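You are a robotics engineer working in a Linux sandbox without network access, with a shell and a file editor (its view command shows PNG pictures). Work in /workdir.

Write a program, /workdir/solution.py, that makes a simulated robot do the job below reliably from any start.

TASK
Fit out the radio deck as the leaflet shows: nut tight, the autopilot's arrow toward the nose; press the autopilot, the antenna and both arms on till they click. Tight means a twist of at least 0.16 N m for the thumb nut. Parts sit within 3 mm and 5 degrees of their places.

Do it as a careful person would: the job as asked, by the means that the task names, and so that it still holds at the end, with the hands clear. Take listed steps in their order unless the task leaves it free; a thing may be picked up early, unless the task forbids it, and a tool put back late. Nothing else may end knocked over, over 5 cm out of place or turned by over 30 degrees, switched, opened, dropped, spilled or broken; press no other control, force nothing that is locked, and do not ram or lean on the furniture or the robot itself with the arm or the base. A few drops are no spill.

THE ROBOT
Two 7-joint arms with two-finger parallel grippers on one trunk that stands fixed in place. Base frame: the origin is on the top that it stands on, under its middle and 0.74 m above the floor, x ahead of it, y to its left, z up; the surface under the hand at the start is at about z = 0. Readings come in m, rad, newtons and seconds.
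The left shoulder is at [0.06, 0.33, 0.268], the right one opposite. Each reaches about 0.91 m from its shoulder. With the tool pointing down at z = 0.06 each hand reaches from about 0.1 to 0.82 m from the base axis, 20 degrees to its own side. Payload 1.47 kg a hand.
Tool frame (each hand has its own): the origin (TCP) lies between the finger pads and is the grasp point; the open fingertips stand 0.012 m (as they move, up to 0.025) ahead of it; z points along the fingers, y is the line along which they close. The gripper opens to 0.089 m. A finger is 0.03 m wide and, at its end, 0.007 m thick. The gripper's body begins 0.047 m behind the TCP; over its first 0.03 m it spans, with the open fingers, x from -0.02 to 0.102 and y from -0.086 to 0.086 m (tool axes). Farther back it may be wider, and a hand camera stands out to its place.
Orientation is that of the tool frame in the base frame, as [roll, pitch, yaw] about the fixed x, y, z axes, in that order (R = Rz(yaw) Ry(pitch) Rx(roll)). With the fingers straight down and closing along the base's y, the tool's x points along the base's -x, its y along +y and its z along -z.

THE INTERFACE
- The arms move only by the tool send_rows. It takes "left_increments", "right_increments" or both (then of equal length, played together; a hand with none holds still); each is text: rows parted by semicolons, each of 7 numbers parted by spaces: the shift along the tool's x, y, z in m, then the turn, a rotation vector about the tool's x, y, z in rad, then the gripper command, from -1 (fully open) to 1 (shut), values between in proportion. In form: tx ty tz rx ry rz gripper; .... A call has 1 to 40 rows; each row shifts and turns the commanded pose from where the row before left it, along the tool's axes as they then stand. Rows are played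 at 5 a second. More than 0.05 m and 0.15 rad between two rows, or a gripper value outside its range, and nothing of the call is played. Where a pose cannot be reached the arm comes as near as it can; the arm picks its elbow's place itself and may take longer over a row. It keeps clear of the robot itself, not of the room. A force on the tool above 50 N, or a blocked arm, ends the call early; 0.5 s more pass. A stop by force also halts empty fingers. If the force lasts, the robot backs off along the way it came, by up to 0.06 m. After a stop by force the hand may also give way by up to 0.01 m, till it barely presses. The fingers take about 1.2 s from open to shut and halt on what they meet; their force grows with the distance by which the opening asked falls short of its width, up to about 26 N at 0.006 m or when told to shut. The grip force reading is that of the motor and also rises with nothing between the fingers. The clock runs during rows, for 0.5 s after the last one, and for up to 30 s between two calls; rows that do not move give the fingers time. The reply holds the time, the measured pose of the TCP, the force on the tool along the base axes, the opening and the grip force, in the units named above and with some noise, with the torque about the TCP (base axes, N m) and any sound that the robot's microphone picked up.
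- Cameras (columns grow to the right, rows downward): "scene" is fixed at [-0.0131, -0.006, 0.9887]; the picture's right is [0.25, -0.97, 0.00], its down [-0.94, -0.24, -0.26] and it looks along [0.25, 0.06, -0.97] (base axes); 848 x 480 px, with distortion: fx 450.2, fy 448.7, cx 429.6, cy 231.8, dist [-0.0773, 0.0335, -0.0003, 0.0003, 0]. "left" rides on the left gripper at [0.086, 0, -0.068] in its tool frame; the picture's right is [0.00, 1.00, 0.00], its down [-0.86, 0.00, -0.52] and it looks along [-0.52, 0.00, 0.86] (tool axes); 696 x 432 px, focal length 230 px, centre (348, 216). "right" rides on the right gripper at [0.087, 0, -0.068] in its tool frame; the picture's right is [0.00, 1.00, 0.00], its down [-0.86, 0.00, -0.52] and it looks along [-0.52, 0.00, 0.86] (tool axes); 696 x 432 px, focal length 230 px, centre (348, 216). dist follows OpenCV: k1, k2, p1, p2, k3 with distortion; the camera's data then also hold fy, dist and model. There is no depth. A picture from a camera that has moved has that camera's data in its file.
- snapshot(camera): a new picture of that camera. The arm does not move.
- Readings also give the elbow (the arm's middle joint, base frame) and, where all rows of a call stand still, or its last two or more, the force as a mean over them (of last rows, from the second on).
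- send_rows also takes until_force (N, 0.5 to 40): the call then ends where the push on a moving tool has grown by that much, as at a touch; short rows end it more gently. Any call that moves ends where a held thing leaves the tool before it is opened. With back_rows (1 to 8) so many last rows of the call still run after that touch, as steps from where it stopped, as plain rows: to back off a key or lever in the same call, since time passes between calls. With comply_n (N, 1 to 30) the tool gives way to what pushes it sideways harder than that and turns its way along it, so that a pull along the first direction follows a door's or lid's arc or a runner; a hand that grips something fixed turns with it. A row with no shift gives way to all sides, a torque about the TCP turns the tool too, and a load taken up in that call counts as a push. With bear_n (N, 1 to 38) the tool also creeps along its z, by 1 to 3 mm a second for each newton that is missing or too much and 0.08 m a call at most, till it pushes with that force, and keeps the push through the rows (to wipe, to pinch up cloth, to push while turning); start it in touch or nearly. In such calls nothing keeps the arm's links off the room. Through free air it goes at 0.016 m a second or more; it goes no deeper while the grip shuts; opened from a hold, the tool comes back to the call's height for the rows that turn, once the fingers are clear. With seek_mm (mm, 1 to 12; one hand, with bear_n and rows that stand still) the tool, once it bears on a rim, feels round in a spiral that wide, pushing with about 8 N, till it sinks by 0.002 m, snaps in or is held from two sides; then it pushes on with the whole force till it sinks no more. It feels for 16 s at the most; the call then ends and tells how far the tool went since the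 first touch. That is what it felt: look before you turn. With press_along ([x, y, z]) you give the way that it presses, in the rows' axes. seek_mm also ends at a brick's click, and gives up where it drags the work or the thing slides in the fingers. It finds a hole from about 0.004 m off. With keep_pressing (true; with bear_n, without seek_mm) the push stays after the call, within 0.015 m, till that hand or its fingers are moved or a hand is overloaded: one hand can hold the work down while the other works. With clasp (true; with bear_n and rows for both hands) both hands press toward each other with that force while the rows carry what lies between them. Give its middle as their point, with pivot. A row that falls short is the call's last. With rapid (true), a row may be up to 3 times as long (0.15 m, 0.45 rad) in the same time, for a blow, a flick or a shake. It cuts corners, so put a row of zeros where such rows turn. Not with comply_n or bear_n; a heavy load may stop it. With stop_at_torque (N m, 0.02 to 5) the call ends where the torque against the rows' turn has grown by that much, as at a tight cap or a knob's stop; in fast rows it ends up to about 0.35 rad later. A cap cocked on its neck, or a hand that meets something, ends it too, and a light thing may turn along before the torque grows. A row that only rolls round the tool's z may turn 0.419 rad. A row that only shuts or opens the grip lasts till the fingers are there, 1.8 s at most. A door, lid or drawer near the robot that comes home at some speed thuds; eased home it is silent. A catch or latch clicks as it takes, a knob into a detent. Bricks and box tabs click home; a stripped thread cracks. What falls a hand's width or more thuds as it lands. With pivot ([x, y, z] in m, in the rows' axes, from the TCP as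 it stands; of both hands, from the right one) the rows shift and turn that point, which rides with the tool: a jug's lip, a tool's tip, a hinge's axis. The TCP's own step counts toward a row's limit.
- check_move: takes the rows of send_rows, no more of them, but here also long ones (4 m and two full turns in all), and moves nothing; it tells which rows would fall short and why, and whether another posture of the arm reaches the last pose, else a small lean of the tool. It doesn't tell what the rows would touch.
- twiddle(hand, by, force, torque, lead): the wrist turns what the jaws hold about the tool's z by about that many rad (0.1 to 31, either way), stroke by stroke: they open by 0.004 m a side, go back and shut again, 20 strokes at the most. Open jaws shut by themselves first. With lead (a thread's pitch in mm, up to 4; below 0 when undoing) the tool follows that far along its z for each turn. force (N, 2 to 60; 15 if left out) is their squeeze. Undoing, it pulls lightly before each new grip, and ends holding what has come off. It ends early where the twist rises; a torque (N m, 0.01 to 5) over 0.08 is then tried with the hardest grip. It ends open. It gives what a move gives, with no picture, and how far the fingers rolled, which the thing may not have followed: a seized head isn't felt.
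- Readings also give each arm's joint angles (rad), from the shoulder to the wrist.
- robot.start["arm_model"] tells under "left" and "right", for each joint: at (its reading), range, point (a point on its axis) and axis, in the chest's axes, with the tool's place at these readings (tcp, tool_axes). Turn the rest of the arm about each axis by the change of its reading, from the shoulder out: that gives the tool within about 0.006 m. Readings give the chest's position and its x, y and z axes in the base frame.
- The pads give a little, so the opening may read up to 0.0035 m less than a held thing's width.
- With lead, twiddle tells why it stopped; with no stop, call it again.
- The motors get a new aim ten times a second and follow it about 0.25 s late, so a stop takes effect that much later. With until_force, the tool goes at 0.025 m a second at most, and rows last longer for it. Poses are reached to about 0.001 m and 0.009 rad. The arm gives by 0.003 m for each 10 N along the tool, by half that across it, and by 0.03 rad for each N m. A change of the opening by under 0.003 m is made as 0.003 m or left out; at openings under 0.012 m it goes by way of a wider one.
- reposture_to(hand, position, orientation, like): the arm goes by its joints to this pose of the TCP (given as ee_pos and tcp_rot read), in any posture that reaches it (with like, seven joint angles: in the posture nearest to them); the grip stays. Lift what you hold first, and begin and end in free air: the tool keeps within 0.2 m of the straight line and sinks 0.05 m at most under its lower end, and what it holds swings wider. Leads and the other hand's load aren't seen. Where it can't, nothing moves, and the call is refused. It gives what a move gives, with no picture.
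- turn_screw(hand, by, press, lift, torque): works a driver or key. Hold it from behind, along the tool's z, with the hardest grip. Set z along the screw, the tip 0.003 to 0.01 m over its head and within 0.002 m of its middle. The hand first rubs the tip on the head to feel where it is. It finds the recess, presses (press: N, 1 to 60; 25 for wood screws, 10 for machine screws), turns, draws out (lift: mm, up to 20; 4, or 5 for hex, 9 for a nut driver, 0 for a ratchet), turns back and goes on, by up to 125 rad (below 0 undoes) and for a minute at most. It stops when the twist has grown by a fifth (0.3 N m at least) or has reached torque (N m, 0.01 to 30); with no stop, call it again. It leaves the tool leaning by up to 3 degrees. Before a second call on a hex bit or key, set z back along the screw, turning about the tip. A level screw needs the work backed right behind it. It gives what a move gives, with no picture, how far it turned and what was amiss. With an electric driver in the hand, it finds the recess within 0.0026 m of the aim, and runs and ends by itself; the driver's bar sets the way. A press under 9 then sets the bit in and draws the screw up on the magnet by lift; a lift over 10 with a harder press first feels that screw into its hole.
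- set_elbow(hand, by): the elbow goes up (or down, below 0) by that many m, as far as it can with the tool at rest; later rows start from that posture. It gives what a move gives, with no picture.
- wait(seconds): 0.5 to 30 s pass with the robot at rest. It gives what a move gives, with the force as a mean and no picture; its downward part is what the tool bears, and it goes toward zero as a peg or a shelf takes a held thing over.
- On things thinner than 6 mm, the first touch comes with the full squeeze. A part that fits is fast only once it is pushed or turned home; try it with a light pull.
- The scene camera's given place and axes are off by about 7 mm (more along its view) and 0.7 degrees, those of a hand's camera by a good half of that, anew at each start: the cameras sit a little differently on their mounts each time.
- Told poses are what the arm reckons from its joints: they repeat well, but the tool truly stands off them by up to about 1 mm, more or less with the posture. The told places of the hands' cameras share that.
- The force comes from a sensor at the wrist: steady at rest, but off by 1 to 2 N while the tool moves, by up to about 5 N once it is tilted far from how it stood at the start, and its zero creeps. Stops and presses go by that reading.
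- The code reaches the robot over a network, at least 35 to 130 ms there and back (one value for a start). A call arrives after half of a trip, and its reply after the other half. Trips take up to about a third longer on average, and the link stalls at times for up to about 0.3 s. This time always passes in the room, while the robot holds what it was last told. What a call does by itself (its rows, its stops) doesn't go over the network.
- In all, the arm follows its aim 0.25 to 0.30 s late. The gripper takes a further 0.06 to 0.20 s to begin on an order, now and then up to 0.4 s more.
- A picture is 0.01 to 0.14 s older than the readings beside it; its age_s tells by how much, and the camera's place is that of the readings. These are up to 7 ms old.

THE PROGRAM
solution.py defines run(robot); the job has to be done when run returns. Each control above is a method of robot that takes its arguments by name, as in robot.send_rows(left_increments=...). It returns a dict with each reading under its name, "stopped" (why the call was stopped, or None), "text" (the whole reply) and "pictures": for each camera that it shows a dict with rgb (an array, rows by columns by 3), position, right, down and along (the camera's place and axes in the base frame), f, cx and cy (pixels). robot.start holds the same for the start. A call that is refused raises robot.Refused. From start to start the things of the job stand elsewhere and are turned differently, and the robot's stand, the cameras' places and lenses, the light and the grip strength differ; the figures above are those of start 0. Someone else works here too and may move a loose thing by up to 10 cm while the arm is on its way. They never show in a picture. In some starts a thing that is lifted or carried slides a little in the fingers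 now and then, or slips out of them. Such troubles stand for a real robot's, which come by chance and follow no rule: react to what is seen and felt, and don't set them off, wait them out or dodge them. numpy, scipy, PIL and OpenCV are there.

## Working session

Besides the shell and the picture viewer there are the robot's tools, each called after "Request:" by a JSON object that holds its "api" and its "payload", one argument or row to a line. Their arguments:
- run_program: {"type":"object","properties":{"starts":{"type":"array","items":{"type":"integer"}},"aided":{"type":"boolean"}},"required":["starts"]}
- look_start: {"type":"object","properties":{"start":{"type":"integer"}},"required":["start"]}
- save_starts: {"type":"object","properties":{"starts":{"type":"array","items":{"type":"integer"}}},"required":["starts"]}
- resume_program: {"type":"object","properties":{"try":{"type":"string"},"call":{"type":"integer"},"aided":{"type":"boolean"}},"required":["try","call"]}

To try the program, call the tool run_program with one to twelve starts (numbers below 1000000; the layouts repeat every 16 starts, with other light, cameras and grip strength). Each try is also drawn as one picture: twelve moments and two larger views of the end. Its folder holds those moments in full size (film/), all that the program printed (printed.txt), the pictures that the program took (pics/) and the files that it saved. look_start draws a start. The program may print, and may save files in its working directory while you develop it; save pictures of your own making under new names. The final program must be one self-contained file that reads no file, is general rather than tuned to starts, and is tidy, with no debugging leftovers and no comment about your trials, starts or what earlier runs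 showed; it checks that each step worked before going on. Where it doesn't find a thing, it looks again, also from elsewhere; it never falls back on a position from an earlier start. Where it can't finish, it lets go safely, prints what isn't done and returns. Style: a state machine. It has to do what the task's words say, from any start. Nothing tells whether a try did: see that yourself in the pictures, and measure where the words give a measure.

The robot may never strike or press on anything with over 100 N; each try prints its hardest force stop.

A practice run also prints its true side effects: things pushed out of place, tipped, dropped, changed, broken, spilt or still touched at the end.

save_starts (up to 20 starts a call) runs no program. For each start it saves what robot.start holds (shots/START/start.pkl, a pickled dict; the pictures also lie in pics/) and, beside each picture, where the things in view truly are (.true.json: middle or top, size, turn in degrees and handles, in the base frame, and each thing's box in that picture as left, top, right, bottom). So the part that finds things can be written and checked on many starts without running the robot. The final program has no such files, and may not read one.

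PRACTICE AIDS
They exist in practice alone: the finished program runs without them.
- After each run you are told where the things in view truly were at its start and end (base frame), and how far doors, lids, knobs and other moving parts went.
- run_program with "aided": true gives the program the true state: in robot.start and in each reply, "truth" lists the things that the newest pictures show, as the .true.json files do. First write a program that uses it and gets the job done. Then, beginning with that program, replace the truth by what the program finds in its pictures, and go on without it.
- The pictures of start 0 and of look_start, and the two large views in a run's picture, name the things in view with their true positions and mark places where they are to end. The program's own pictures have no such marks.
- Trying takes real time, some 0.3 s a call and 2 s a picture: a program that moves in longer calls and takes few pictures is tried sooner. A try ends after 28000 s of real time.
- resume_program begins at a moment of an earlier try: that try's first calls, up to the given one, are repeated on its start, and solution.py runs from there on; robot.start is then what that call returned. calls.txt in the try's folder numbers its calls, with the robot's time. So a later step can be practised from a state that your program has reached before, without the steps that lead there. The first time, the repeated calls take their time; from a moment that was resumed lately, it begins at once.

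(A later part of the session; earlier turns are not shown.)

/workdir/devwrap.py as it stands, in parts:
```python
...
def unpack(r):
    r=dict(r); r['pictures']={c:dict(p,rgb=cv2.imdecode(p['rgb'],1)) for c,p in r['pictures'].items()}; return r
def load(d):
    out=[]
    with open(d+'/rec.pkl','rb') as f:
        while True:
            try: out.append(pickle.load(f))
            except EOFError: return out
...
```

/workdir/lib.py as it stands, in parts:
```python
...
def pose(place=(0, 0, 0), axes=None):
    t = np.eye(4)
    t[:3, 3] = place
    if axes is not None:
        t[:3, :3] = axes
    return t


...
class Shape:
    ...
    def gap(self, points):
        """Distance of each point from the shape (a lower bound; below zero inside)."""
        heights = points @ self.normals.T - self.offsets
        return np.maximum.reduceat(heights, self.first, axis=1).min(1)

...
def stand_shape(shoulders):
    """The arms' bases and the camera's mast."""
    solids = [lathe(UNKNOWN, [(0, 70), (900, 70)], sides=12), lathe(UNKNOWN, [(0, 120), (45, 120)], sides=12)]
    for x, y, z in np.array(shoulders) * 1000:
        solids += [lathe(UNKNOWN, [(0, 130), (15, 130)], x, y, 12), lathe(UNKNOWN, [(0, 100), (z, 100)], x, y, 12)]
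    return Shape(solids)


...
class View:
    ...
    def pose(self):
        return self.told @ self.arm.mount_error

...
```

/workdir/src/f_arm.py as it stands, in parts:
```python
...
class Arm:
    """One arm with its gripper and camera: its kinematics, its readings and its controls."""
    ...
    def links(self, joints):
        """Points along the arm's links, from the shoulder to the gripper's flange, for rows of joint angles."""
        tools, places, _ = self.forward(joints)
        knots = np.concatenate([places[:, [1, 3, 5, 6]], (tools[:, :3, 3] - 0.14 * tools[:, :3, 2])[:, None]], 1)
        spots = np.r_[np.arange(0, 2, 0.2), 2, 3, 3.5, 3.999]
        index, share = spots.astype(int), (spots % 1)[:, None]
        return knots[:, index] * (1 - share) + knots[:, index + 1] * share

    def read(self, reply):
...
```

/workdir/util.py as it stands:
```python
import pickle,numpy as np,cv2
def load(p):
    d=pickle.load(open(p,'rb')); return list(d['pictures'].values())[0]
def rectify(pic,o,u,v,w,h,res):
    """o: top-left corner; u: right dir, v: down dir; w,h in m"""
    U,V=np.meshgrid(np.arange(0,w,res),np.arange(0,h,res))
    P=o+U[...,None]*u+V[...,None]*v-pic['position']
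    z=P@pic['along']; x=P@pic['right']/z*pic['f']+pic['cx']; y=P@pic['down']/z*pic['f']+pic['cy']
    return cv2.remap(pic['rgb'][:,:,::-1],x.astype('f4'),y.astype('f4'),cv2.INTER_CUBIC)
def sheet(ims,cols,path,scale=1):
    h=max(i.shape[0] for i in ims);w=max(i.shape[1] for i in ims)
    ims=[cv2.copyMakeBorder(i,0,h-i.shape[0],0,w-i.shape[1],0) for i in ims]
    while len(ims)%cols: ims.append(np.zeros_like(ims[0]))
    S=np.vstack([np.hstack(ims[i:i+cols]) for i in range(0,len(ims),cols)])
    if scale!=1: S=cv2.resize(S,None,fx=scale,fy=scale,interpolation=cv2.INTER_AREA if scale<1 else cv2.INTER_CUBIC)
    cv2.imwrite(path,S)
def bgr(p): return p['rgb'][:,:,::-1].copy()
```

Request:
{"api": "run_program", "payload": {
  "starts": [17,4,5,6,7,8],
  "aided": true
}}

```text
start 17: the program ran to its end; ended at 100 s after 58 calls; force stops 0; side effects: none; picture: runs/018_start17/film.png
truly, at the start (base frame, m): tail servo middle [0.15, 0.276, 0.022], turned 144.0 degrees; tail servo middle [0.424, 0.166, 0.022], turned 37.0 degrees; clamp bar middle [0.251, 0.142, 0.007], turned -40.0 degrees; battery pack middle [0.202, 0.673, 0.01], turned 18.0 degrees; servo arm middle [0.257, 0.413, 0.019], turned -89.0 degrees; servo arm middle [0.259, 0.305, 0.019], turned -89.0 degrees; thumb nut middle [0.456, 0.491, 0.01], turned -94.0 degrees; autopilot middle [0.36, 0.541, 0.009], turned -49.0 degrees; satellite antenna middle [0.167, 0.582, 0.021], turned 96.0 degrees; wiring chart middle [0.628, -0.22, 0.133], turned -90.0 degrees; blue mailer right front ear middle [0.13, 0.86, 0.002], turned to -0.0 degrees (shut 90.0, open 0.0); blue mailer right inner wall middle [0.217, 0.781, 0.002], turned to 0.0 degrees (shut 90.0, open 0.0);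 blue mailer right wall top middle [0.217, 0.815, 0.002], turned to 0.0 degrees (shut 90.0, open 0.0); blue mailer right outer wall middle [0.217, 0.85, 0.002], turned to -0.0 degrees (shut 90.0, open 0.0); blue lead plug middle [0.369, -0.186, 0.005], turned -90.0 degrees; blue mailer front wall middle [0.129, 0.975, 0.002], turned to 0.0 degrees (shut 90.0, open 0.0)
truly, at the end (base frame, m): tail servo middle [0.18, 0.069, 0.022], turned 60.0 degrees; tail servo middle [0.424, 0.166, 0.022], turned 37.0 degrees; clamp bar middle [0.251, 0.142, 0.007], turned -40.0 degrees; battery pack middle [0.202, 0.673, 0.01], turned 18.0 degrees; servo arm middle [0.257, 0.413, 0.019], turned -89.0 degrees; servo arm middle [0.259, 0.305, 0.019], turned -89.0 degrees; thumb nut middle [0.456, 0.491, 0.01], turned -94.0 degrees; autopilot middle [0.36, 0.541, 0.009], turned -49.0 degrees; satellite antenna middle [0.167, 0.582, 0.021], turned 96.0 degrees; yellow signal lead middle [0.275, -0.046, 0.003]; blue signal lead middle [0.275, -0.162, 0.003]; yellow lead plug middle [0.369, -0.022, 0.005], turned -90.0 degrees; yellow lead plug middle [0.369, -0.07, 0.005], turned -90.0 degrees; blue lead plug middle [0.369, -0.138, 0.005], turned -90.0 degrees; blue lead plug middle [0.369, -0.186, 0.005], turned -90.0 degrees; peg strip middle [0.258, 0.359, 0.01], turned -89.0 degrees
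truly, parts that move: blue mailer right front ear turns from 90 (shut) to 0 (open) degrees: -0 at the start, -0 to -0 on the way, -0 at the end; blue mailer right inner wall turns from 90 (shut) to 0 (open) degrees: 0 at the start, 0 to 0 on the way, 0 at the end; blue mailer right wall top turns from 90 (shut) to 0 (open) degrees: 0 at the start, 0 to 0 on the way, 0 at the end; blue mailer right outer wall turns from 90 (shut) to 0 (open) degrees: -0 at the start, -0 to -0 on the way, -0 at the end; blue mailer front wall turns from 90 (shut) to 0 (open) degrees: 0 at the start, 0 to 0 on the way, 0 at the end; blue mailer right back ear turns from 90 (shut) to 0 (open) degrees: 0 at the start, 0 to 0 on the way, 0 at the end; blue mailer right lid wing turns from 90 (shut) to 0 (open) degrees: 0 at the start, 0 to 0 on the way, 0 at the end
front servo: the hand does not get over it
front servo: the hand does not get over it
front servo: the hand does not get over it
front servo: the hand does not get over it
front servo: the hand does not get over it
front servo: the hand does not get over it
Not done: front servo, rear servo, clamp bar, thumb nut, front servo arm, rear servo arm, battery, autopilot, antenna

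start 4: the program ran to its end; ended at 555 s after 255 calls; force stops 0; side effects: none; picture: runs/018_start4/film.png
truly, at the start (base frame, m): tail servo middle [0.12, 0.021, 0.022], turned -80.0 degrees; tail servo middle [0.312, -0.219, 0.022], turned -42.0 degrees; clamp bar middle [0.255, -0.101, 0.007], turned 158.0 degrees; battery pack middle [0.08, 0.164, 0.01], turned -166.0 degrees; servo arm middle [0.205, 0.095, 0.019], turned -98.0 degrees; servo arm middle [0.189, -0.012, 0.019], turned -98.0 degrees; thumb nut middle [0.397, 0.221, 0.012], turned -95.0 degrees; autopilot middle [0.273, 0.335, 0.009], turned -162.0 degrees; satellite antenna middle [0.506, 0.372, 0.021], turned 90.0 degrees; radio deck leaflet middle [0.572, 0.03, 0.133], turned -92.0 degrees; antenna holder middle [0.402, 0.335, 0.01], turned -90.0 degrees; receiver box middle [0.337, 0.51, 0.009], turned 0.0 degrees; peg strip middle [0.197, 0.041, 0.01], turned -98.0 degrees; blue mailer right lid wing middle [0.342, 0.62, 0.002], turned to 0.0 degrees (shut 90.0, open 0.0); blue mailer right back ear middle [0.253, 0.61, 0.002], turned to 0.0 degrees (shut 90.0, open 0.0); blue mailer right inner wall middle [0.167, 0.531, 0.002], turned to 0.0 degrees (shut 90.0, open 0.0)
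truly, at the end (base frame, m): tail servo middle [0.312, 0.068, 0.03], turned 0.0 degrees; tail servo middle [0.312, 0.012, 0.03], turned 0.0 degrees; clamp bar middle [0.303, 0.04, 0.044], turned 89.0 degrees; battery pack middle [0.312, 0.185, 0.044], turned -90.0 degrees; servo arm middle [0.322, 0.012, 0.051], turned -180.0 degrees; servo arm middle [0.322, 0.068, 0.051], turned -180.0 degrees; thumb nut middle [0.303, 0.04, 0.061], turned -34.0 degrees; autopilot middle [0.312, 0.124, 0.045], turned -90.0 degrees; satellite antenna middle [0.522, 0.327, 0.014], turned -134.0 degrees; antenna holder middle [0.402, 0.335, 0.01], turned -90.0 degrees; radio deck leaflet middle [0.572, 0.03, 0.133], turned -92.0 degrees; blue mailer right lid wing middle [0.342, 0.62, 0.002], turned to 0.0 degrees (shut 90.0, open 0.0); mailer leaflet middle [0.585, 0.725, 0.133], turned -90.0 degrees; blue lead plug middle [0.319, -0.436, 0.005], turned -90.0 degrees; blue lead plug middle [0.319, -0.388, 0.005], turned -90.0 degrees; blue signal lead middle [0.226, -0.412, 0.003]
truly, parts that move: blue mailer right lid wing turns from 90 (shut) to 0 (open) degrees: 0 at the start, 0 to 0 on the way, 0 at the end; blue mailer right back ear turns from 90 (shut) to 0 (open) degrees: 0 at the start, 0 to 0 on the way, 0 at the end; blue mailer right inner wall turns from 90 (shut) to 0 (open) degrees: 0 at the start, 0 to 0 on the way, 0 at the end; blue mailer right wall top turns from 90 (shut) to 0 (open) degrees: 0 at the start, 0 to 0 on the way, 0 at the end; blue mailer right outer wall turns from 90 (shut) to 0 (open) degrees: -0 at the start, -0 to -0 on the way, -0 at the end; blue mailer right front ear turns from 90 (shut) to 0 (open) degrees: -0 at the start, -0 to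 -0 on the way, -0 at the end; blue mailer tuck flap turns from 90 (shut) to 0 (open) degrees: -0 at the start, -0 to -0 on the way, -0 at the end
thumb nut: the part is not where it was
antenna: the left arm was stopped on its way
antenna: the left arm was stopped on its way
antenna: the left arm was stopped on its way
antenna: the left arm was stopped on its way
antenna: the left arm was stopped on its way
antenna: the left arm was stopped on its way
Not done: antenna

start 5: the program ran to its end; ended at 720 s after 354 calls; force stops 0; side effects: none; picture: runs/018_start5/film.png
truly, at the start (base frame, m): tail servo middle [0.243, 0.211, 0.022], turned -56.0 degrees; tail servo middle [0.431, 0.205, 0.022], turned -1.0 degrees; clamp bar middle [0.088, 0.066, 0.007], turned 65.0 degrees; battery pack middle [0.173, 0.251, 0.01], turned -27.0 degrees; servo arm middle [0.221, 0.127, 0.019], turned -94.0 degrees; servo arm middle [0.213, 0.019, 0.019], turned -94.0 degrees; thumb nut middle [0.082, 0.096, 0.011], turned -121.0 degrees; autopilot middle [0.446, 0.468, 0.009], turned -28.0 degrees; satellite antenna middle [0.479, 0.139, 0.014], turned -47.0 degrees; receiver box middle [0.387, 0.56, 0.009], turned 0.0 degrees; antenna holder middle [0.452, 0.385, 0.01], turned -90.0 degrees; blue mailer right lid wing middle [0.392, 0.67, 0.002], turned to 0.0 degrees (shut 90.0, open 0.0); blue mailer right back ear middle [0.304, 0.66, 0.002], turned to 0.0 degrees (shut 90.0, open 0.0); blue mailer right inner wall middle [0.217, 0.581, 0.002], turned to 0.0 degrees (shut 90.0, open 0.0); blue mailer right wall top middle [0.217, 0.615, 0.002], turned to 0.0 degrees (shut 90.0, open 0.0); radio deck leaflet middle [0.606, 0.157, 0.133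], turned -89.0 degrees
truly, at the end (base frame, m): tail servo middle [0.362, 0.118, 0.03], turned 0.0 degrees; tail servo middle [0.362, 0.062, 0.03], turned 0.0 degrees; clamp bar middle [0.352, 0.091, 0.044], turned 89.0 degrees; battery pack middle [0.362, 0.234, 0.044], turned 90.0 degrees; servo arm middle [0.372, 0.118, 0.051], turned 180.0 degrees; servo arm middle [0.372, 0.062, 0.051], turned -180.0 degrees; thumb nut middle [0.353, 0.09, 0.061], turned 95.0 degrees; autopilot middle [0.362, 0.174, 0.045], turned -90.0 degrees; satellite antenna middle [0.362, 0.292, 0.066], turned -86.0 degrees; peg strip middle [0.217, 0.074, 0.01], turned -94.0 degrees; radio deck leaflet middle [0.606, 0.157, 0.133], turned -89.0 degrees; blue lead plug middle [0.369, -0.386, 0.005], turned -90.0 degrees; blue signal lead middle [0.275, -0.362, 0.003]; blue lead plug middle [0.369, -0.338, 0.005], turned -90.0 degrees; receiver box middle [0.387, 0.56, 0.009], turned 0.0 degrees; yellow lead plug middle [0.369, -0.222, 0.005], turned -90.0 degrees
truly, parts that move: blue mailer right lid wing turns from 90 (shut) to 0 (open) degrees: 0 at the start, 0 to 0 on the way, 0 at the end; blue mailer right back ear turns from 90 (shut) to 0 (open) degrees: 0 at the start, 0 to 0 on the way, 0 at the end; blue mailer right inner wall turns from 90 (shut) to 0 (open) degrees: 0 at the start, 0 to 0 on the way, 0 at the end; blue mailer right wall top turns from 90 (shut) to 0 (open) degrees: 0 at the start, 0 to 0 on the way, 0 at the end; blue mailer right outer wall turns from 90 (shut) to 0 (open) degrees: -0 at the start, -0 to -0 on the way, -0 at the end; blue mailer tuck flap turns from 90 (shut) to 0 (open) degrees: -0 at the start, -0 to -0 on the way, -0 at the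 end; blue mailer lid turns from 90 (shut) to 0 (open) degrees: -0 at the start, -0 to -0 on the way, -0 at the end; blue mailer back wall turns from 90 (shut) to 0 (open) degrees: -0 at the start, -0 to -0 on the way, -0 at the end
rear servo: it is not made out between the fingers
rear servo: it is not made out between the fingers
The radio deck is fitted out.

start 6: the program ran to its end; ended at 652 s after 306 calls; force stops 0; side effects: none; picture: runs/018_start6/film.png
truly, at the start (base frame, m): tail servo middle [0.182, -0.084, 0.022], turned 99.0 degrees; tail servo middle [0.374, -0.107, 0.022], turned 160.0 degrees; clamp bar middle [0.158, 0.271, 0.007], turned 91.0 degrees; battery pack middle [0.064, 0.227, 0.01], turned -128.0 degrees; servo arm middle [0.159, 0.143, 0.019], turned -127.0 degrees; servo arm middle [0.094, 0.056, 0.019], turned -127.0 degrees; thumb nut middle [0.226, 0.258, 0.01], turned 76.0 degrees; autopilot middle [0.26, 0.335, 0.009], turned 135.0 degrees; satellite antenna middle [0.339, 0.283, 0.021], turned 174.0 degrees; radio deck leaflet middle [0.562, 0.115, 0.133], turned -92.0 degrees; antenna holder middle [0.402, 0.335, 0.01], turned -90.0 degrees; receiver box middle [0.337, 0.51, 0.009], turned 0.0 degrees; blue mailer right lid wing middle [0.342, 0.62, 0.002], turned to 0.0 degrees (shut 90.0, open 0.0); blue mailer right back ear middle [0.254, 0.61, 0.002], turned to 0.0 degrees (shut 90.0, open 0.0); blue mailer right inner wall middle [0.167, 0.531, 0.002], turned to 0.0 degrees (shut 90.0, open 0.0); blue mailer right wall top middle [0.167, 0.565, 0.002], turned to 0.0 degrees (shut 90.0, open 0.0)
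truly, at the end (base frame, m): tail servo middle [0.312, 0.068, 0.03], turned 0.0 degrees; tail servo middle [0.312, 0.011, 0.03], turned 0.0 degrees; clamp bar middle [0.303, 0.04, 0.044], turned 90.0 degrees; battery pack middle [0.312, 0.184, 0.044], turned -90.0 degrees; servo arm middle [0.322, 0.068, 0.052], turned 0.0 degrees; servo arm middle [0.322, 0.012, 0.052], turned -180.0 degrees; thumb nut middle [0.303, 0.04, 0.061], turned -137.0 degrees; autopilot middle [0.312, 0.124, 0.045], turned -90.0 degrees; satellite antenna middle [0.312, 0.242, 0.066], turned 176.0 degrees; peg strip middle [0.126, 0.1, 0.01], turned -127.0 degrees; radio deck leaflet middle [0.562, 0.115, 0.133], turned -92.0 degrees; blue lead plug middle [0.319, -0.436, 0.005], turned -90.0 degrees; blue lead plug middle [0.319, -0.388, 0.005], turned -90.0 degrees; blue signal lead middle [0.225, -0.412, 0.003]; wiring chart middle [0.578, -0.47, 0.133], turned -90.0 degrees; yellow lead plug middle [0.319, -0.272, 0.005], turned -90.0 degrees
truly, parts that move: blue mailer right lid wing turns from 90 (shut) to 0 (open) degrees: 0 at the start, 0 to 0 on the way, 0 at the end; blue mailer right back ear turns from 90 (shut) to 0 (open) degrees: 0 at the start, 0 to 0 on the way, 0 at the end; blue mailer right inner wall turns from 90 (shut) to 0 (open) degrees: 0 at the start, 0 to 0 on the way, 0 at the end; blue mailer right wall top turns from 90 (shut) to 0 (open) degrees: 0 at the start, 0 to 0 on the way, 0 at the end; blue mailer right outer wall turns from 90 (shut) to 0 (open) degrees: -0 at the start, -0 to -0 on the way, -0 at the end; blue mailer right front ear turns from 90 (shut) to 0 (open) degrees: -0 at the start, -0 to -0 on the way, -0 at the end
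clamp bar: the left arm finds no free way
antenna: the hand met something on its way down
antenna: the hand met something on its way down
The radio deck is fitted out.

start 7: the program ran to its end; ended at 542 s after 261 calls; force stops 0; side effects: none; picture: runs/018_start7/film.png
truly, at the start (base frame, m): tail servo middle [0.452, 0.211, 0.022], turned 60.0 degrees; tail servo middle [0.458, 0.088, 0.022], turned -61.0 degrees; clamp bar middle [0.104, 0.104, 0.007], turned -168.0 degrees; battery pack middle [0.294, 0.42, 0.01], turned -43.0 degrees; servo arm middle [0.246, 0.131, 0.019], turned -75.0 degrees; servo arm middle [0.275, 0.027, 0.019], turned -75.0 degrees; thumb nut middle [0.235, 0.323, 0.01], turned -167.0 degrees; autopilot middle [0.254, 0.216, 0.009], turned 37.0 degrees; satellite antenna middle [0.122, 0.211, 0.021], turned -169.0 degrees; receiver box middle [0.387, 0.56, 0.009], turned 0.0 degrees; antenna holder middle [0.452, 0.385, 0.01], turned -90.0 degrees; blue mailer right lid wing middle [0.392, 0.67, 0.002], turned to 0.0 degrees (shut 90.0, open 0.0); blue mailer right back ear middle [0.303, 0.66, 0.002], turned to 0.0 degrees (shut 90.0, open 0.0); blue mailer right inner wall middle [0.217, 0.581, 0.002], turned to 0.0 degrees (shut 90.0, open 0.0); radio deck leaflet middle [0.601, 0.146, 0.133], turned -89.0 degrees; blue mailer right wall top middle [0.217, 0.615, 0.002], turned to 0.0 degrees (shut 90.0, open 0.0)
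truly, at the end (base frame, m): tail servo middle [0.362, 0.118, 0.03], turned 0.0 degrees; tail servo middle [0.362, 0.062, 0.03], turned 0.0 degrees; clamp bar middle [0.353, 0.091, 0.044], turned -90.0 degrees; battery pack middle [0.362, 0.234, 0.044], turned -90.0 degrees; servo arm middle [0.372, 0.062, 0.051], turned -179.0 degrees; servo arm middle [0.372, 0.118, 0.051], turned -180.0 degrees; thumb nut middle [0.353, 0.09, 0.061], turned -27.0 degrees; autopilot middle [0.362, 0.174, 0.045], turned -90.0 degrees; satellite antenna middle [0.362, 0.292, 0.066], turned 15.0 degrees; peg strip middle [0.26, 0.08, 0.01], turned -74.0 degrees; radio deck leaflet middle [0.601, 0.146, 0.133], turned -89.0 degrees; antenna holder middle [0.452, 0.385, 0.01], turned -90.0 degrees; blue lead plug middle [0.369, -0.386, 0.005], turned -90.0 degrees; blue signal lead middle [0.275, -0.362, 0.003]; blue lead plug middle [0.369, -0.338, 0.005], turned -90.0 degrees; receiver box middle [0.387, 0.56, 0.009], turned 0.0 degrees
truly, parts that move: blue mailer right lid wing turns from 90 (shut) to 0 (open) degrees: 0 at the start, 0 to 0 on the way, 0 at the end; blue mailer right back ear turns from 90 (shut) to 0 (open) degrees: 0 at the start, 0 to 0 on the way, 0 at the end; blue mailer right inner wall turns from 90 (shut) to 0 (open) degrees: 0 at the start, 0 to 0 on the way, 0 at the end; blue mailer right wall top turns from 90 (shut) to 0 (open) degrees: 0 at the start, 0 to 0 on the way, 0 at the end; blue mailer right outer wall turns from 90 (shut) to 0 (open) degrees: -0 at the start, -0 to -0 on the way, -0 at the end; blue mailer right front ear turns from 90 (shut) to 0 (open) degrees: -0 at the start, -0 to -0 on the way, -0 at the end; blue mailer back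 wall turns from 90 (shut) to 0 (open) degrees: -0 at the start, -0 to -0 on the way, -0 at the end
autopilot: the part is not where it was
The radio deck is fitted out.

start 8: the program ran to its end; ended at 580 s after 270 calls; force stops 0; side effects: none; picture: runs/018_start8/film.png
truly, at the start (base frame, m): tail servo middle [0.39, 0.025, 0.022], turned -10.0 degrees; tail servo middle [0.46, 0.19, 0.022], turned -81.0 degrees; clamp bar middle [0.107, 0.211, 0.007], turned 139.0 degrees; battery pack middle [0.157, 0.421, 0.01], turned -152.0 degrees; servo arm middle [0.243, 0.223, 0.019], turned -96.0 degrees; servo arm middle [0.232, 0.115, 0.019], turned -96.0 degrees; thumb nut middle [0.274, 0.18, 0.01], turned -136.0 degrees; autopilot middle [0.29, 0.343, 0.009], turned 48.0 degrees; satellite antenna middle [0.372, 0.504, 0.021], turned 71.0 degrees; antenna holder middle [0.452, 0.485, 0.01], turned -90.0 degrees; peg strip middle [0.237, 0.169, 0.01], turned -96.0 degrees; yellow lead plug middle [0.369, -0.122, 0.005], turned -90.0 degrees; receiver box middle [0.387, 0.66, 0.009], turned 0.0 degrees; radio deck leaflet middle [0.618, 0.289, 0.133], turned -94.0 degrees; yellow lead plug middle [0.369, -0.17, 0.005], turned -90.0 degrees; yellow signal lead middle [0.275, -0.146, 0.003]
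truly, at the end (base frame, m): tail servo middle [0.362, 0.218, 0.03], turned 0.0 degrees; tail servo middle [0.362, 0.162, 0.03], turned 0.0 degrees; clamp bar middle [0.354, 0.189, 0.044], turned 89.0 degrees; battery pack middle [0.362, 0.335, 0.044], turned 90.0 degrees; servo arm middle [0.372, 0.218, 0.052], turned 0.0 degrees; servo arm middle [0.372, 0.162, 0.052], turned 180.0 degrees; thumb nut middle [0.353, 0.19, 0.061], turned 94.0 degrees; autopilot middle [0.362, 0.274, 0.045], turned -90.0 degrees; satellite antenna middle [0.362, 0.392, 0.066], turned 16.0 degrees; peg strip middle [0.238, 0.17, 0.01], turned -96.0 degrees; radio deck leaflet middle [0.618, 0.289, 0.133], turned -94.0 degrees; blue lead plug middle [0.369, -0.286, 0.005], turned -90.0 degrees; blue signal lead middle [0.275, -0.262, 0.003]; blue lead plug middle [0.369, -0.238, 0.005], turned -90.0 degrees; receiver box middle [0.387, 0.66, 0.009], turned 0.0 degrees; yellow lead plug middle [0.369, -0.122, 0.005], turned -90.0 degrees
truly, parts that move: blue mailer right inner wall turns from 90 (shut) to 0 (open) degrees: 0 at the start, 0 to 0 on the way, 0 at the end; blue mailer right lid wing turns from 90 (shut) to 0 (open) degrees: 0 at the start, 0 to 0 on the way, 0 at the end; blue mailer right back ear turns from 90 (shut) to 0 (open) degrees: 0 at the start, 0 to 0 on the way, 0 at the end; blue mailer right wall top turns from 90 (shut) to 0 (open) degrees: 0 at the start, 0 to 0 on the way, 0 at the end; blue mailer right front ear turns from 90 (shut) to 0 (open) degrees: -0 at the start, -0 to -0 on the way, -0 at the end; blue mailer right outer wall turns from 90 (shut) to 0 (open) degrees: -0 at the start, -0 to -0 on the way, -0 at the end; blue mailer front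 wall turns from 90 (shut) to 0 (open) degrees: 0 at the start, 0 to 0 on the way, 0 at the end
clamp bar: the left arm finds no free way
The radio deck is fitted out.
```

```bash
cd /workdir && W=240 ./lg 18 17 "set down" 14; echo; W=260 ./lg 18 4 "STEP antenna" 40 | grep -v "hover\|loose" | head -28; echo; W=200 ./lg 18 6 "STEP clamp" 16;  W=200 ./lg 18 8 "STEP clamp" 18 | grep -v hover
```

```text
set down height 0.1
  #51 sr l t=90.6 p=[0.1717, 0.0549, 0.0377] f=[-1.7, 1.5, 0.1] w=0.032
  #52 sr l t=92.4 p=[0.1475, 0.0124, 0.0756] f=[-1.6, 1.7, 0.3] w=0.032  | left hand out of reach, approached as far as the arm can: row 5 (row 5: the arm would meet the other arm; short by 0.008 m and 0.0 rad)
move left 1.9 final tip [ 6.   0.  28.4] z [ 0.  0. -1.] 0.02 0.006 0.003 [0. 0. 0.]
TROUBLE the hand does not get over it
  #53 sr l t=93.6 p=[0.1477, 0.0124, 0.0756] f=[-1.8, 1.9, 0.2] w=0.032  | left hand out of reach, approached as far as the arm can: row 1 (row 1: the arm would meet the other arm; short by 0.013 m and 0.0 rad)
move left 4.9 final tip [ 6.   0.  28.4] z [ 0.  0. -1.] 0.02 0.006 0.003 [0. 0. 0.]
TROUBLE the hand does not get over it
  #54 sr l t=94.9 p=[0.1477, 0.0124, 0.0756] f=[-1.9, 1.6, 0.2] w=0.032  | left hand out of reach, approached as far as the arm can: row 1 (row 1: the arm would meet the other arm; short by 0.013 m and 0.0 rad)
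move left 5.8 final tip [-3.   0.  35.2] z [-0.5    0.    -0.866] 0.02 0.006 0.0018 [0. 0. 0.]
TROUBLE the hand does not get over it
  #55 sr l t=96.2 p=[0.1477, 0.0124, 0.0756] f=[-1.6, 1.7, 0.4] w=0.032  | left hand out of reach, approached as far as the arm can: row 1 (row 1: the arm would meet the other arm; short by 0.013 m and 0.0 rad)
move left 7.9 [0.18 0.07 0.  ] tip [0.  0.  4.4] z [ 0.  0. -1.] 0.02 0.006 0.006 [0. 0. 0.]
TROUBLE the hand does not get over it

==== STEP antenna
move left 9.0 [0.4946 0.3208 0.0042] tip [ 3.   0.  49.9] z [1. 0. 0.] 0.042 0.006 0.006 [0. 0. 0.]
  #225 rp l t=505.6 p=[0.4125, 0.2382, 0.1554] f=[-0.1, -0.8, 0.2] w=0.042
  #226 rp l t=508.7 p=[0.505, 0.3513, 0.1147] f=[-0.3, -0.4, -0.1] w=0.042
  #227 sr l t=509.9 p=[0.505, 0.3511, 0.1146] f=[0.0, -0.4, 0.2] w=0.0541
  #229 sr l n=4 {'until_force': 6} t=512.4 p=[0.505, 0.3511, 0.0792] f=[0.1, -0.7, 0.3] w=0.0541
  #231 sr l n=4 {'until_force': 6} t=514.9 p=[0.505, 0.3511, 0.0409] f=[0.1, -0.8, 0.4] w=0.0541
  #232 sr l t=517.0 p=[0.505, 0.3512, 0.0409] f=[0.2, -0.7, 0.6] w=0.042
  #234 sr l t=519.1 p=[0.5048, 0.3515, 0.1251] f=[0.1, -0.6, -0.3] w=0.042
  #235 rp l t=522.3 p=[0.3296, 0.343, 0.1403] f=[0.3, -0.3, 0.3] w=0.042
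  #236 rp l t=525.3 p=[0.5327, 0.3343, 0.1256] f=[0.6, 0.3, 0.1] w=0.042
in hand [0.1 0.5 0.4] [-0.  -0.   0.1] sup 0.99 agr 0.39 px 7452 share 1.00 sd [0.2 0.1 0.2]
  #238 sr l n=5 {'until_force': 6} t=529.0 p=[0.5321, 0.3339, 0.0543] f=[0.3, -0.1, 0.3] w=0.042
  #239 sr l n=12 {'until_force': 2.5} t=531.7 p=[0.5322, 0.3336, 0.0402] f=[0.2, -0.6, 1.1] w=0.042 stopped in row 10 (left hand): TOUCH
set down height -0.3
  #240 sr l t=532.9 p=[0.5322, 0.3336, 0.0401] f=[0.4, -0.3, 0.2] w=0.0536
  #241 sr l t=535.2 p=[0.4969, 0.3202, 0.1399] f=[0.4, -0.5, 0.4] w=0.0536
move left 2.9 final tip [-3.5  0.  46.4] z [-0.7071  0.     -0.7071] 0.042 0.006 0.003 [0. 0. 0.]
  #242 rp l t=538.1 p=[0.3299, 0.3358, 0.1544] f=[0.2, -0.4, 0.4] w=0.0536
  #243 rp l t=541.1 p=[0.5519, 0.3481, 0.1294] f=[-0.1, -1.1, -0.1] w=0.0536 stopped (left hand): the arm was blocked (hand on something outside); the commanded pose is now the measured one | the left wrist leant on something, up to 99 N hardest press of base,
TROUBLE the left arm was stopped on its way
  #244 sr l t=542.3 p=[0.5636, 0.352, 0.1593] f=[0.2, -1.1, 0.0] w=0.0536  | the left wrist leant on something, up to 8 N hardest press of base, trunk or arm so far: 31 N stops so far: 1
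move left 2.9 final tip [-3.5  0.  46.4] z [-0.7071  0.     -0.7071] 0.042 0.006 0.003 [0. 0. 0.]
  #245 rp l t=543.7 p=[0.5654, 0.352, 0.1585] f=[0.4, -1.2, 0.1] w=0.0536 stopped (left hand): the arm was blocked (hand on something outside); the commanded pose is now the measured one | the left wrist leant on something, up to 49 N hardest press of base, tr
TROUBLE the left arm was stopped on its way
  #246 sr l t=544.7 p=[0.5613, 0.3517, 0.1609] f=[-0.1, -1.4, -0.4] w=0.0536 stopped in row 2 (left hand): the arm was blocked (hand on something outside); the commanded pose is now the measured one | the left wrist leant on something, up to 55 N hardest press
move left 2.9 final tip [-3.5  0.  46.4] z [-0.7071  0.     -0.7071] 0.042 0.006 0.003 [0. 0. 0.]
  #247 rp l t=546.1 p=[0.5631, 0.351, 0.16] f=[0.4, -1.3, -0.2] w=0.0536 stopped (left hand): the arm was blocked (hand on something outside); the commanded pose is now the measured one | the left wrist leant on something, up to 54 N hardest press of base, tru

==== STEP clamp bar
move left 3.6 final tip [12.   0.  10.6] z [ 0.5    0.    -0.866] 0.013 0.006 0.003 [0. 0. 0.]
  #61 rp l t=107.1 p=[0.1596, 0.2224, 0.1147] f=[0.2, -0.2, 0.1] w=0.026
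  #62 sr l t=107.9 p=[0.1598, 0.2221, 0.1148] f=[0.1, -0.2, 0.1] w=0.026
hover [ 0.1  0.3 -0. ] [-0. -0.  0.] sup 1.00 agr 0.61 px 1168 share 1.00 sd [0.2 0.6 0.4]
  #64 sr l n=6 {'until_force': 6} t=111.2 p=[0.1587, 0.2489, 0.0697] f=[0.1, 0.0, 0.3] w=0.026
hover [-0.1  0.5 -0.1] [ 0. -0. -0.] sup 1.00 agr 0.60 px 1799 share 1.00 sd [0.1 0.5 0.3]
  #66 sr l n=5 {'until_force': 6} t=114.1 p=[0.1582, 0.2711, 0.0314] f=[0.4, 0.0, 0.3] w=0.026
  #67 sr l t=115.5 p=[0.1582, 0.2711, 0.0314] f=[0.2, -0.1, 0.4] w=0.0127
  #69 sr l t=117.8 p=[0.1581, 0.2714, 0.1162] f=[0.0, 0.0, -0.4] w=0.0127
TROUBLE the left arm finds no free way
  #70 sr l t=119.2 p=[0.1581, 0.2717, 0.1261] f=[0.0, -0.1, -0.3] w=0.0127
  #71 rp l t=121.4 p=[0.1806, 0.0091, 0.1165] f=[0.2, 0.2, -0.1] w=0.0127
  loose * [-0.6  0.3  0.3] [-0.  -0.3  0.3] sup 0.98 agr 0.54 px 2688 share 1.00 sd [0.5 0.4 0.6]
in hand [-0.4  0.4  0.3] [-0.  -0.1  0.1] sup 1.00 agr 0.54 px 2686 share 1.00 sd [0.3 0.3 0.4]
  #73 sr l n=5 {'until_force': 6} t=125.2 p=[0.1806, 0.0089, 0.0458] f=[0.1, 0.1, 0.0] w=0.0127
==== STEP clamp bar
move left 3.6 final tip [ 3.1  0.  10. ] z [ 0.5    0.    -0.866] 0.013 0.006 0.003 [0. 0. 0.]
  #63 rp l t=103.2 p=[0.1502, 0.1739, 0.115] f=[0.0, -0.3, -0.4] w=0.0259
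  #64 sr l t=104.0 p=[0.1507, 0.1738, 0.1151] f=[0.3, 0.0, -0.3] w=0.0259
  #66 sr l n=6 {'until_force': 6} t=107.4 p=[0.1289, 0.1936, 0.0654] f=[0.2, -0.2, 0.0] w=0.0259
  #68 sr l n=5 {'until_force': 6} t=110.1 p=[0.1132, 0.2068, 0.0314] f=[0.1, -0.1, -0.1] w=0.0259
  #69 sr l t=111.5 p=[0.1132, 0.2068, 0.0315] f=[0.1, -0.4, 0.0] w=0.013
  #71 sr l t=113.7 p=[0.1138, 0.206, 0.1171] f=[0.3, 0.3, -0.7] w=0.013
TROUBLE the left arm finds no free way
  #72 sr l t=115.0 p=[0.1135, 0.2061, 0.1265] f=[0.0, 0.1, -0.7] w=0.013
  #73 rp l t=117.1 p=[0.1613, 0.0018, 0.1167] f=[-0.5, -0.2, -0.6] w=0.013
  loose * [-0.8 -0.   0.4] [ 0.1 -0.3  0. ] sup 1.00 agr 0.42 px 2413 share 1.00 sd [0.5 0.5 0.6]
in hand [-0.7  0.1  0.5] [ 0.  -0.1 -0.1] sup 1.00 agr 0.43 px 2393 share 1.00 sd [0.3 0.3 0.4]
  #75 sr l n=5 {'until_force': 6} t=121.0 p=[0.1617, 0.0008, 0.0462] f=[-0.4, -0.4, -0.5] w=0.013
  #76 sr l n=11 {'until_force': 2.5} t=123.5 p=[0.1614, 0.0009, 0.0316] f=[-0.5, 0.0, 0.1] w=0.013 stopped in row 9 (left hand): TOUCH
set down height -0.3
```

```bash
cd /workdir && cat > dev/x.py <<'EOF'
from devtools import *
def state(run,st,n):
    c=devwrap.load(f'runs/{run:03d}_start{st}')
    class R: start=devwrap.unpack(c[0][2])
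    A={h:Arm(R,h) for h in('left','right')}
    for k in range(1,n+1):
        if not isinstance(c[k][2],str) and 'left_ee_pos' in c[k][2]:
            for a in A.values(): a.read(c[k][2])
    return A,c
A,c=state(18,4,243); a=A['left']; print(a.links(a.joints[None])[0][8:].round(3)); print(c[243][2]['text'][-330:])
A,c=state(18,17,52); a=A['left']; print([x.shoulder for x in A.values()]); L=a.links(a.joints[None])[0]; R=A['right'].links(A['right'].joints[None])[0]
st=stand_shape([x.shoulder for x in A.values()]); print(np.c_[L,st.gap(L),np.linalg.norm(L[:,None]-R,axis=2).min(1)][7:].round(3)); print(R[:6].round(3))
A,c=state(15,1,29); a=A['right']
k=c[30][1]; T=pose(k['position'],Rotation.from_euler('xyz',k['orientation']).as_matrix()); print(T.round(3),A['left'].shoulder)
L=a.links(np.array([k['like']]))[0]; R=A['left'].links(A['left'].joints[None])[0]; st=stand_shape([x.shoulder for x in A.values()]);print(np.c_[L,st.gap(L),np.linalg.norm(L[:,None]-R,axis=2).min(1)][7:].round(3))
EOF
./py dev/x.py; ls runs/018_start4/film | head -20
```

```text
[[0.443 0.359 0.432]
 [0.509 0.364 0.409]
 [0.575 0.37  0.386]
 [0.608 0.366 0.267]
 [0.606 0.366 0.263]
 [0.604 0.365 0.258]]
 0.547]
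the left wrist leant on something, up to 99 N
chest position: [0.0, 0.0, 0.2679]
chest axes: [[1.0, 0.0, 0.0], [0.0, 1.0, 0.0], [0.0, 0.0, 1.0]]
hardest press of base, trunk or arm so far: 31 N
stops so far: 1
stopped (left hand): the arm was blocked (hand on something outside); the commanded pose is now the measured one
[array([0.0599, 0.33  , 0.2681]), array([ 0.0599, -0.33  ,  0.2681])]
[[ 0.066  0.052  0.421  0.049  0.392]
 [ 0.063 -0.002  0.376  0.027  0.335]
 [ 0.06  -0.055  0.33   0.047  0.277]
 [ 0.056 -0.109  0.285  0.086  0.222]
 [ 0.089 -0.091  0.168  0.093  0.261]
 [ 0.091 -0.088  0.165  0.092  0.265]
 [ 0.093 -0.084  0.162  0.091  0.27 ]]
[[ 0.06  -0.33   0.268]
 [ 0.027 -0.33   0.318]
 [-0.005 -0.33   0.368]
 [-0.038 -0.33   0.418]
 [-0.07  -0.33   0.468]
 [-0.103 -0.331  0.517]]
[[ 0.808 -0.589  0.     0.149]
 [-0.589 -0.808  0.001  0.276]
 [-0.    -0.    -1.     0.115]
 [ 0.     0.     0.     1.   ]] [0.0601 0.33   0.2679]
[[0.109 0.005 0.434 0.073 0.309]
 [0.119 0.071 0.41  0.1   0.249]
 [0.129 0.136 0.386 0.153 0.194]
 [0.138 0.201 0.362 0.098 0.143]
 [0.149 0.276 0.265 0.052 0.104]
 [0.149 0.276 0.26  0.052 0.104]
 [0.149 0.276 0.255 0.052 0.105]]
00_0s.png
01_21s.png
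02_56s.png
03_74s.png
04_97s.png
05_114s.png
06_149s.png
07_175s.png
08_270s.png
09_398s.png
10_491s.png
11_555s.png
```

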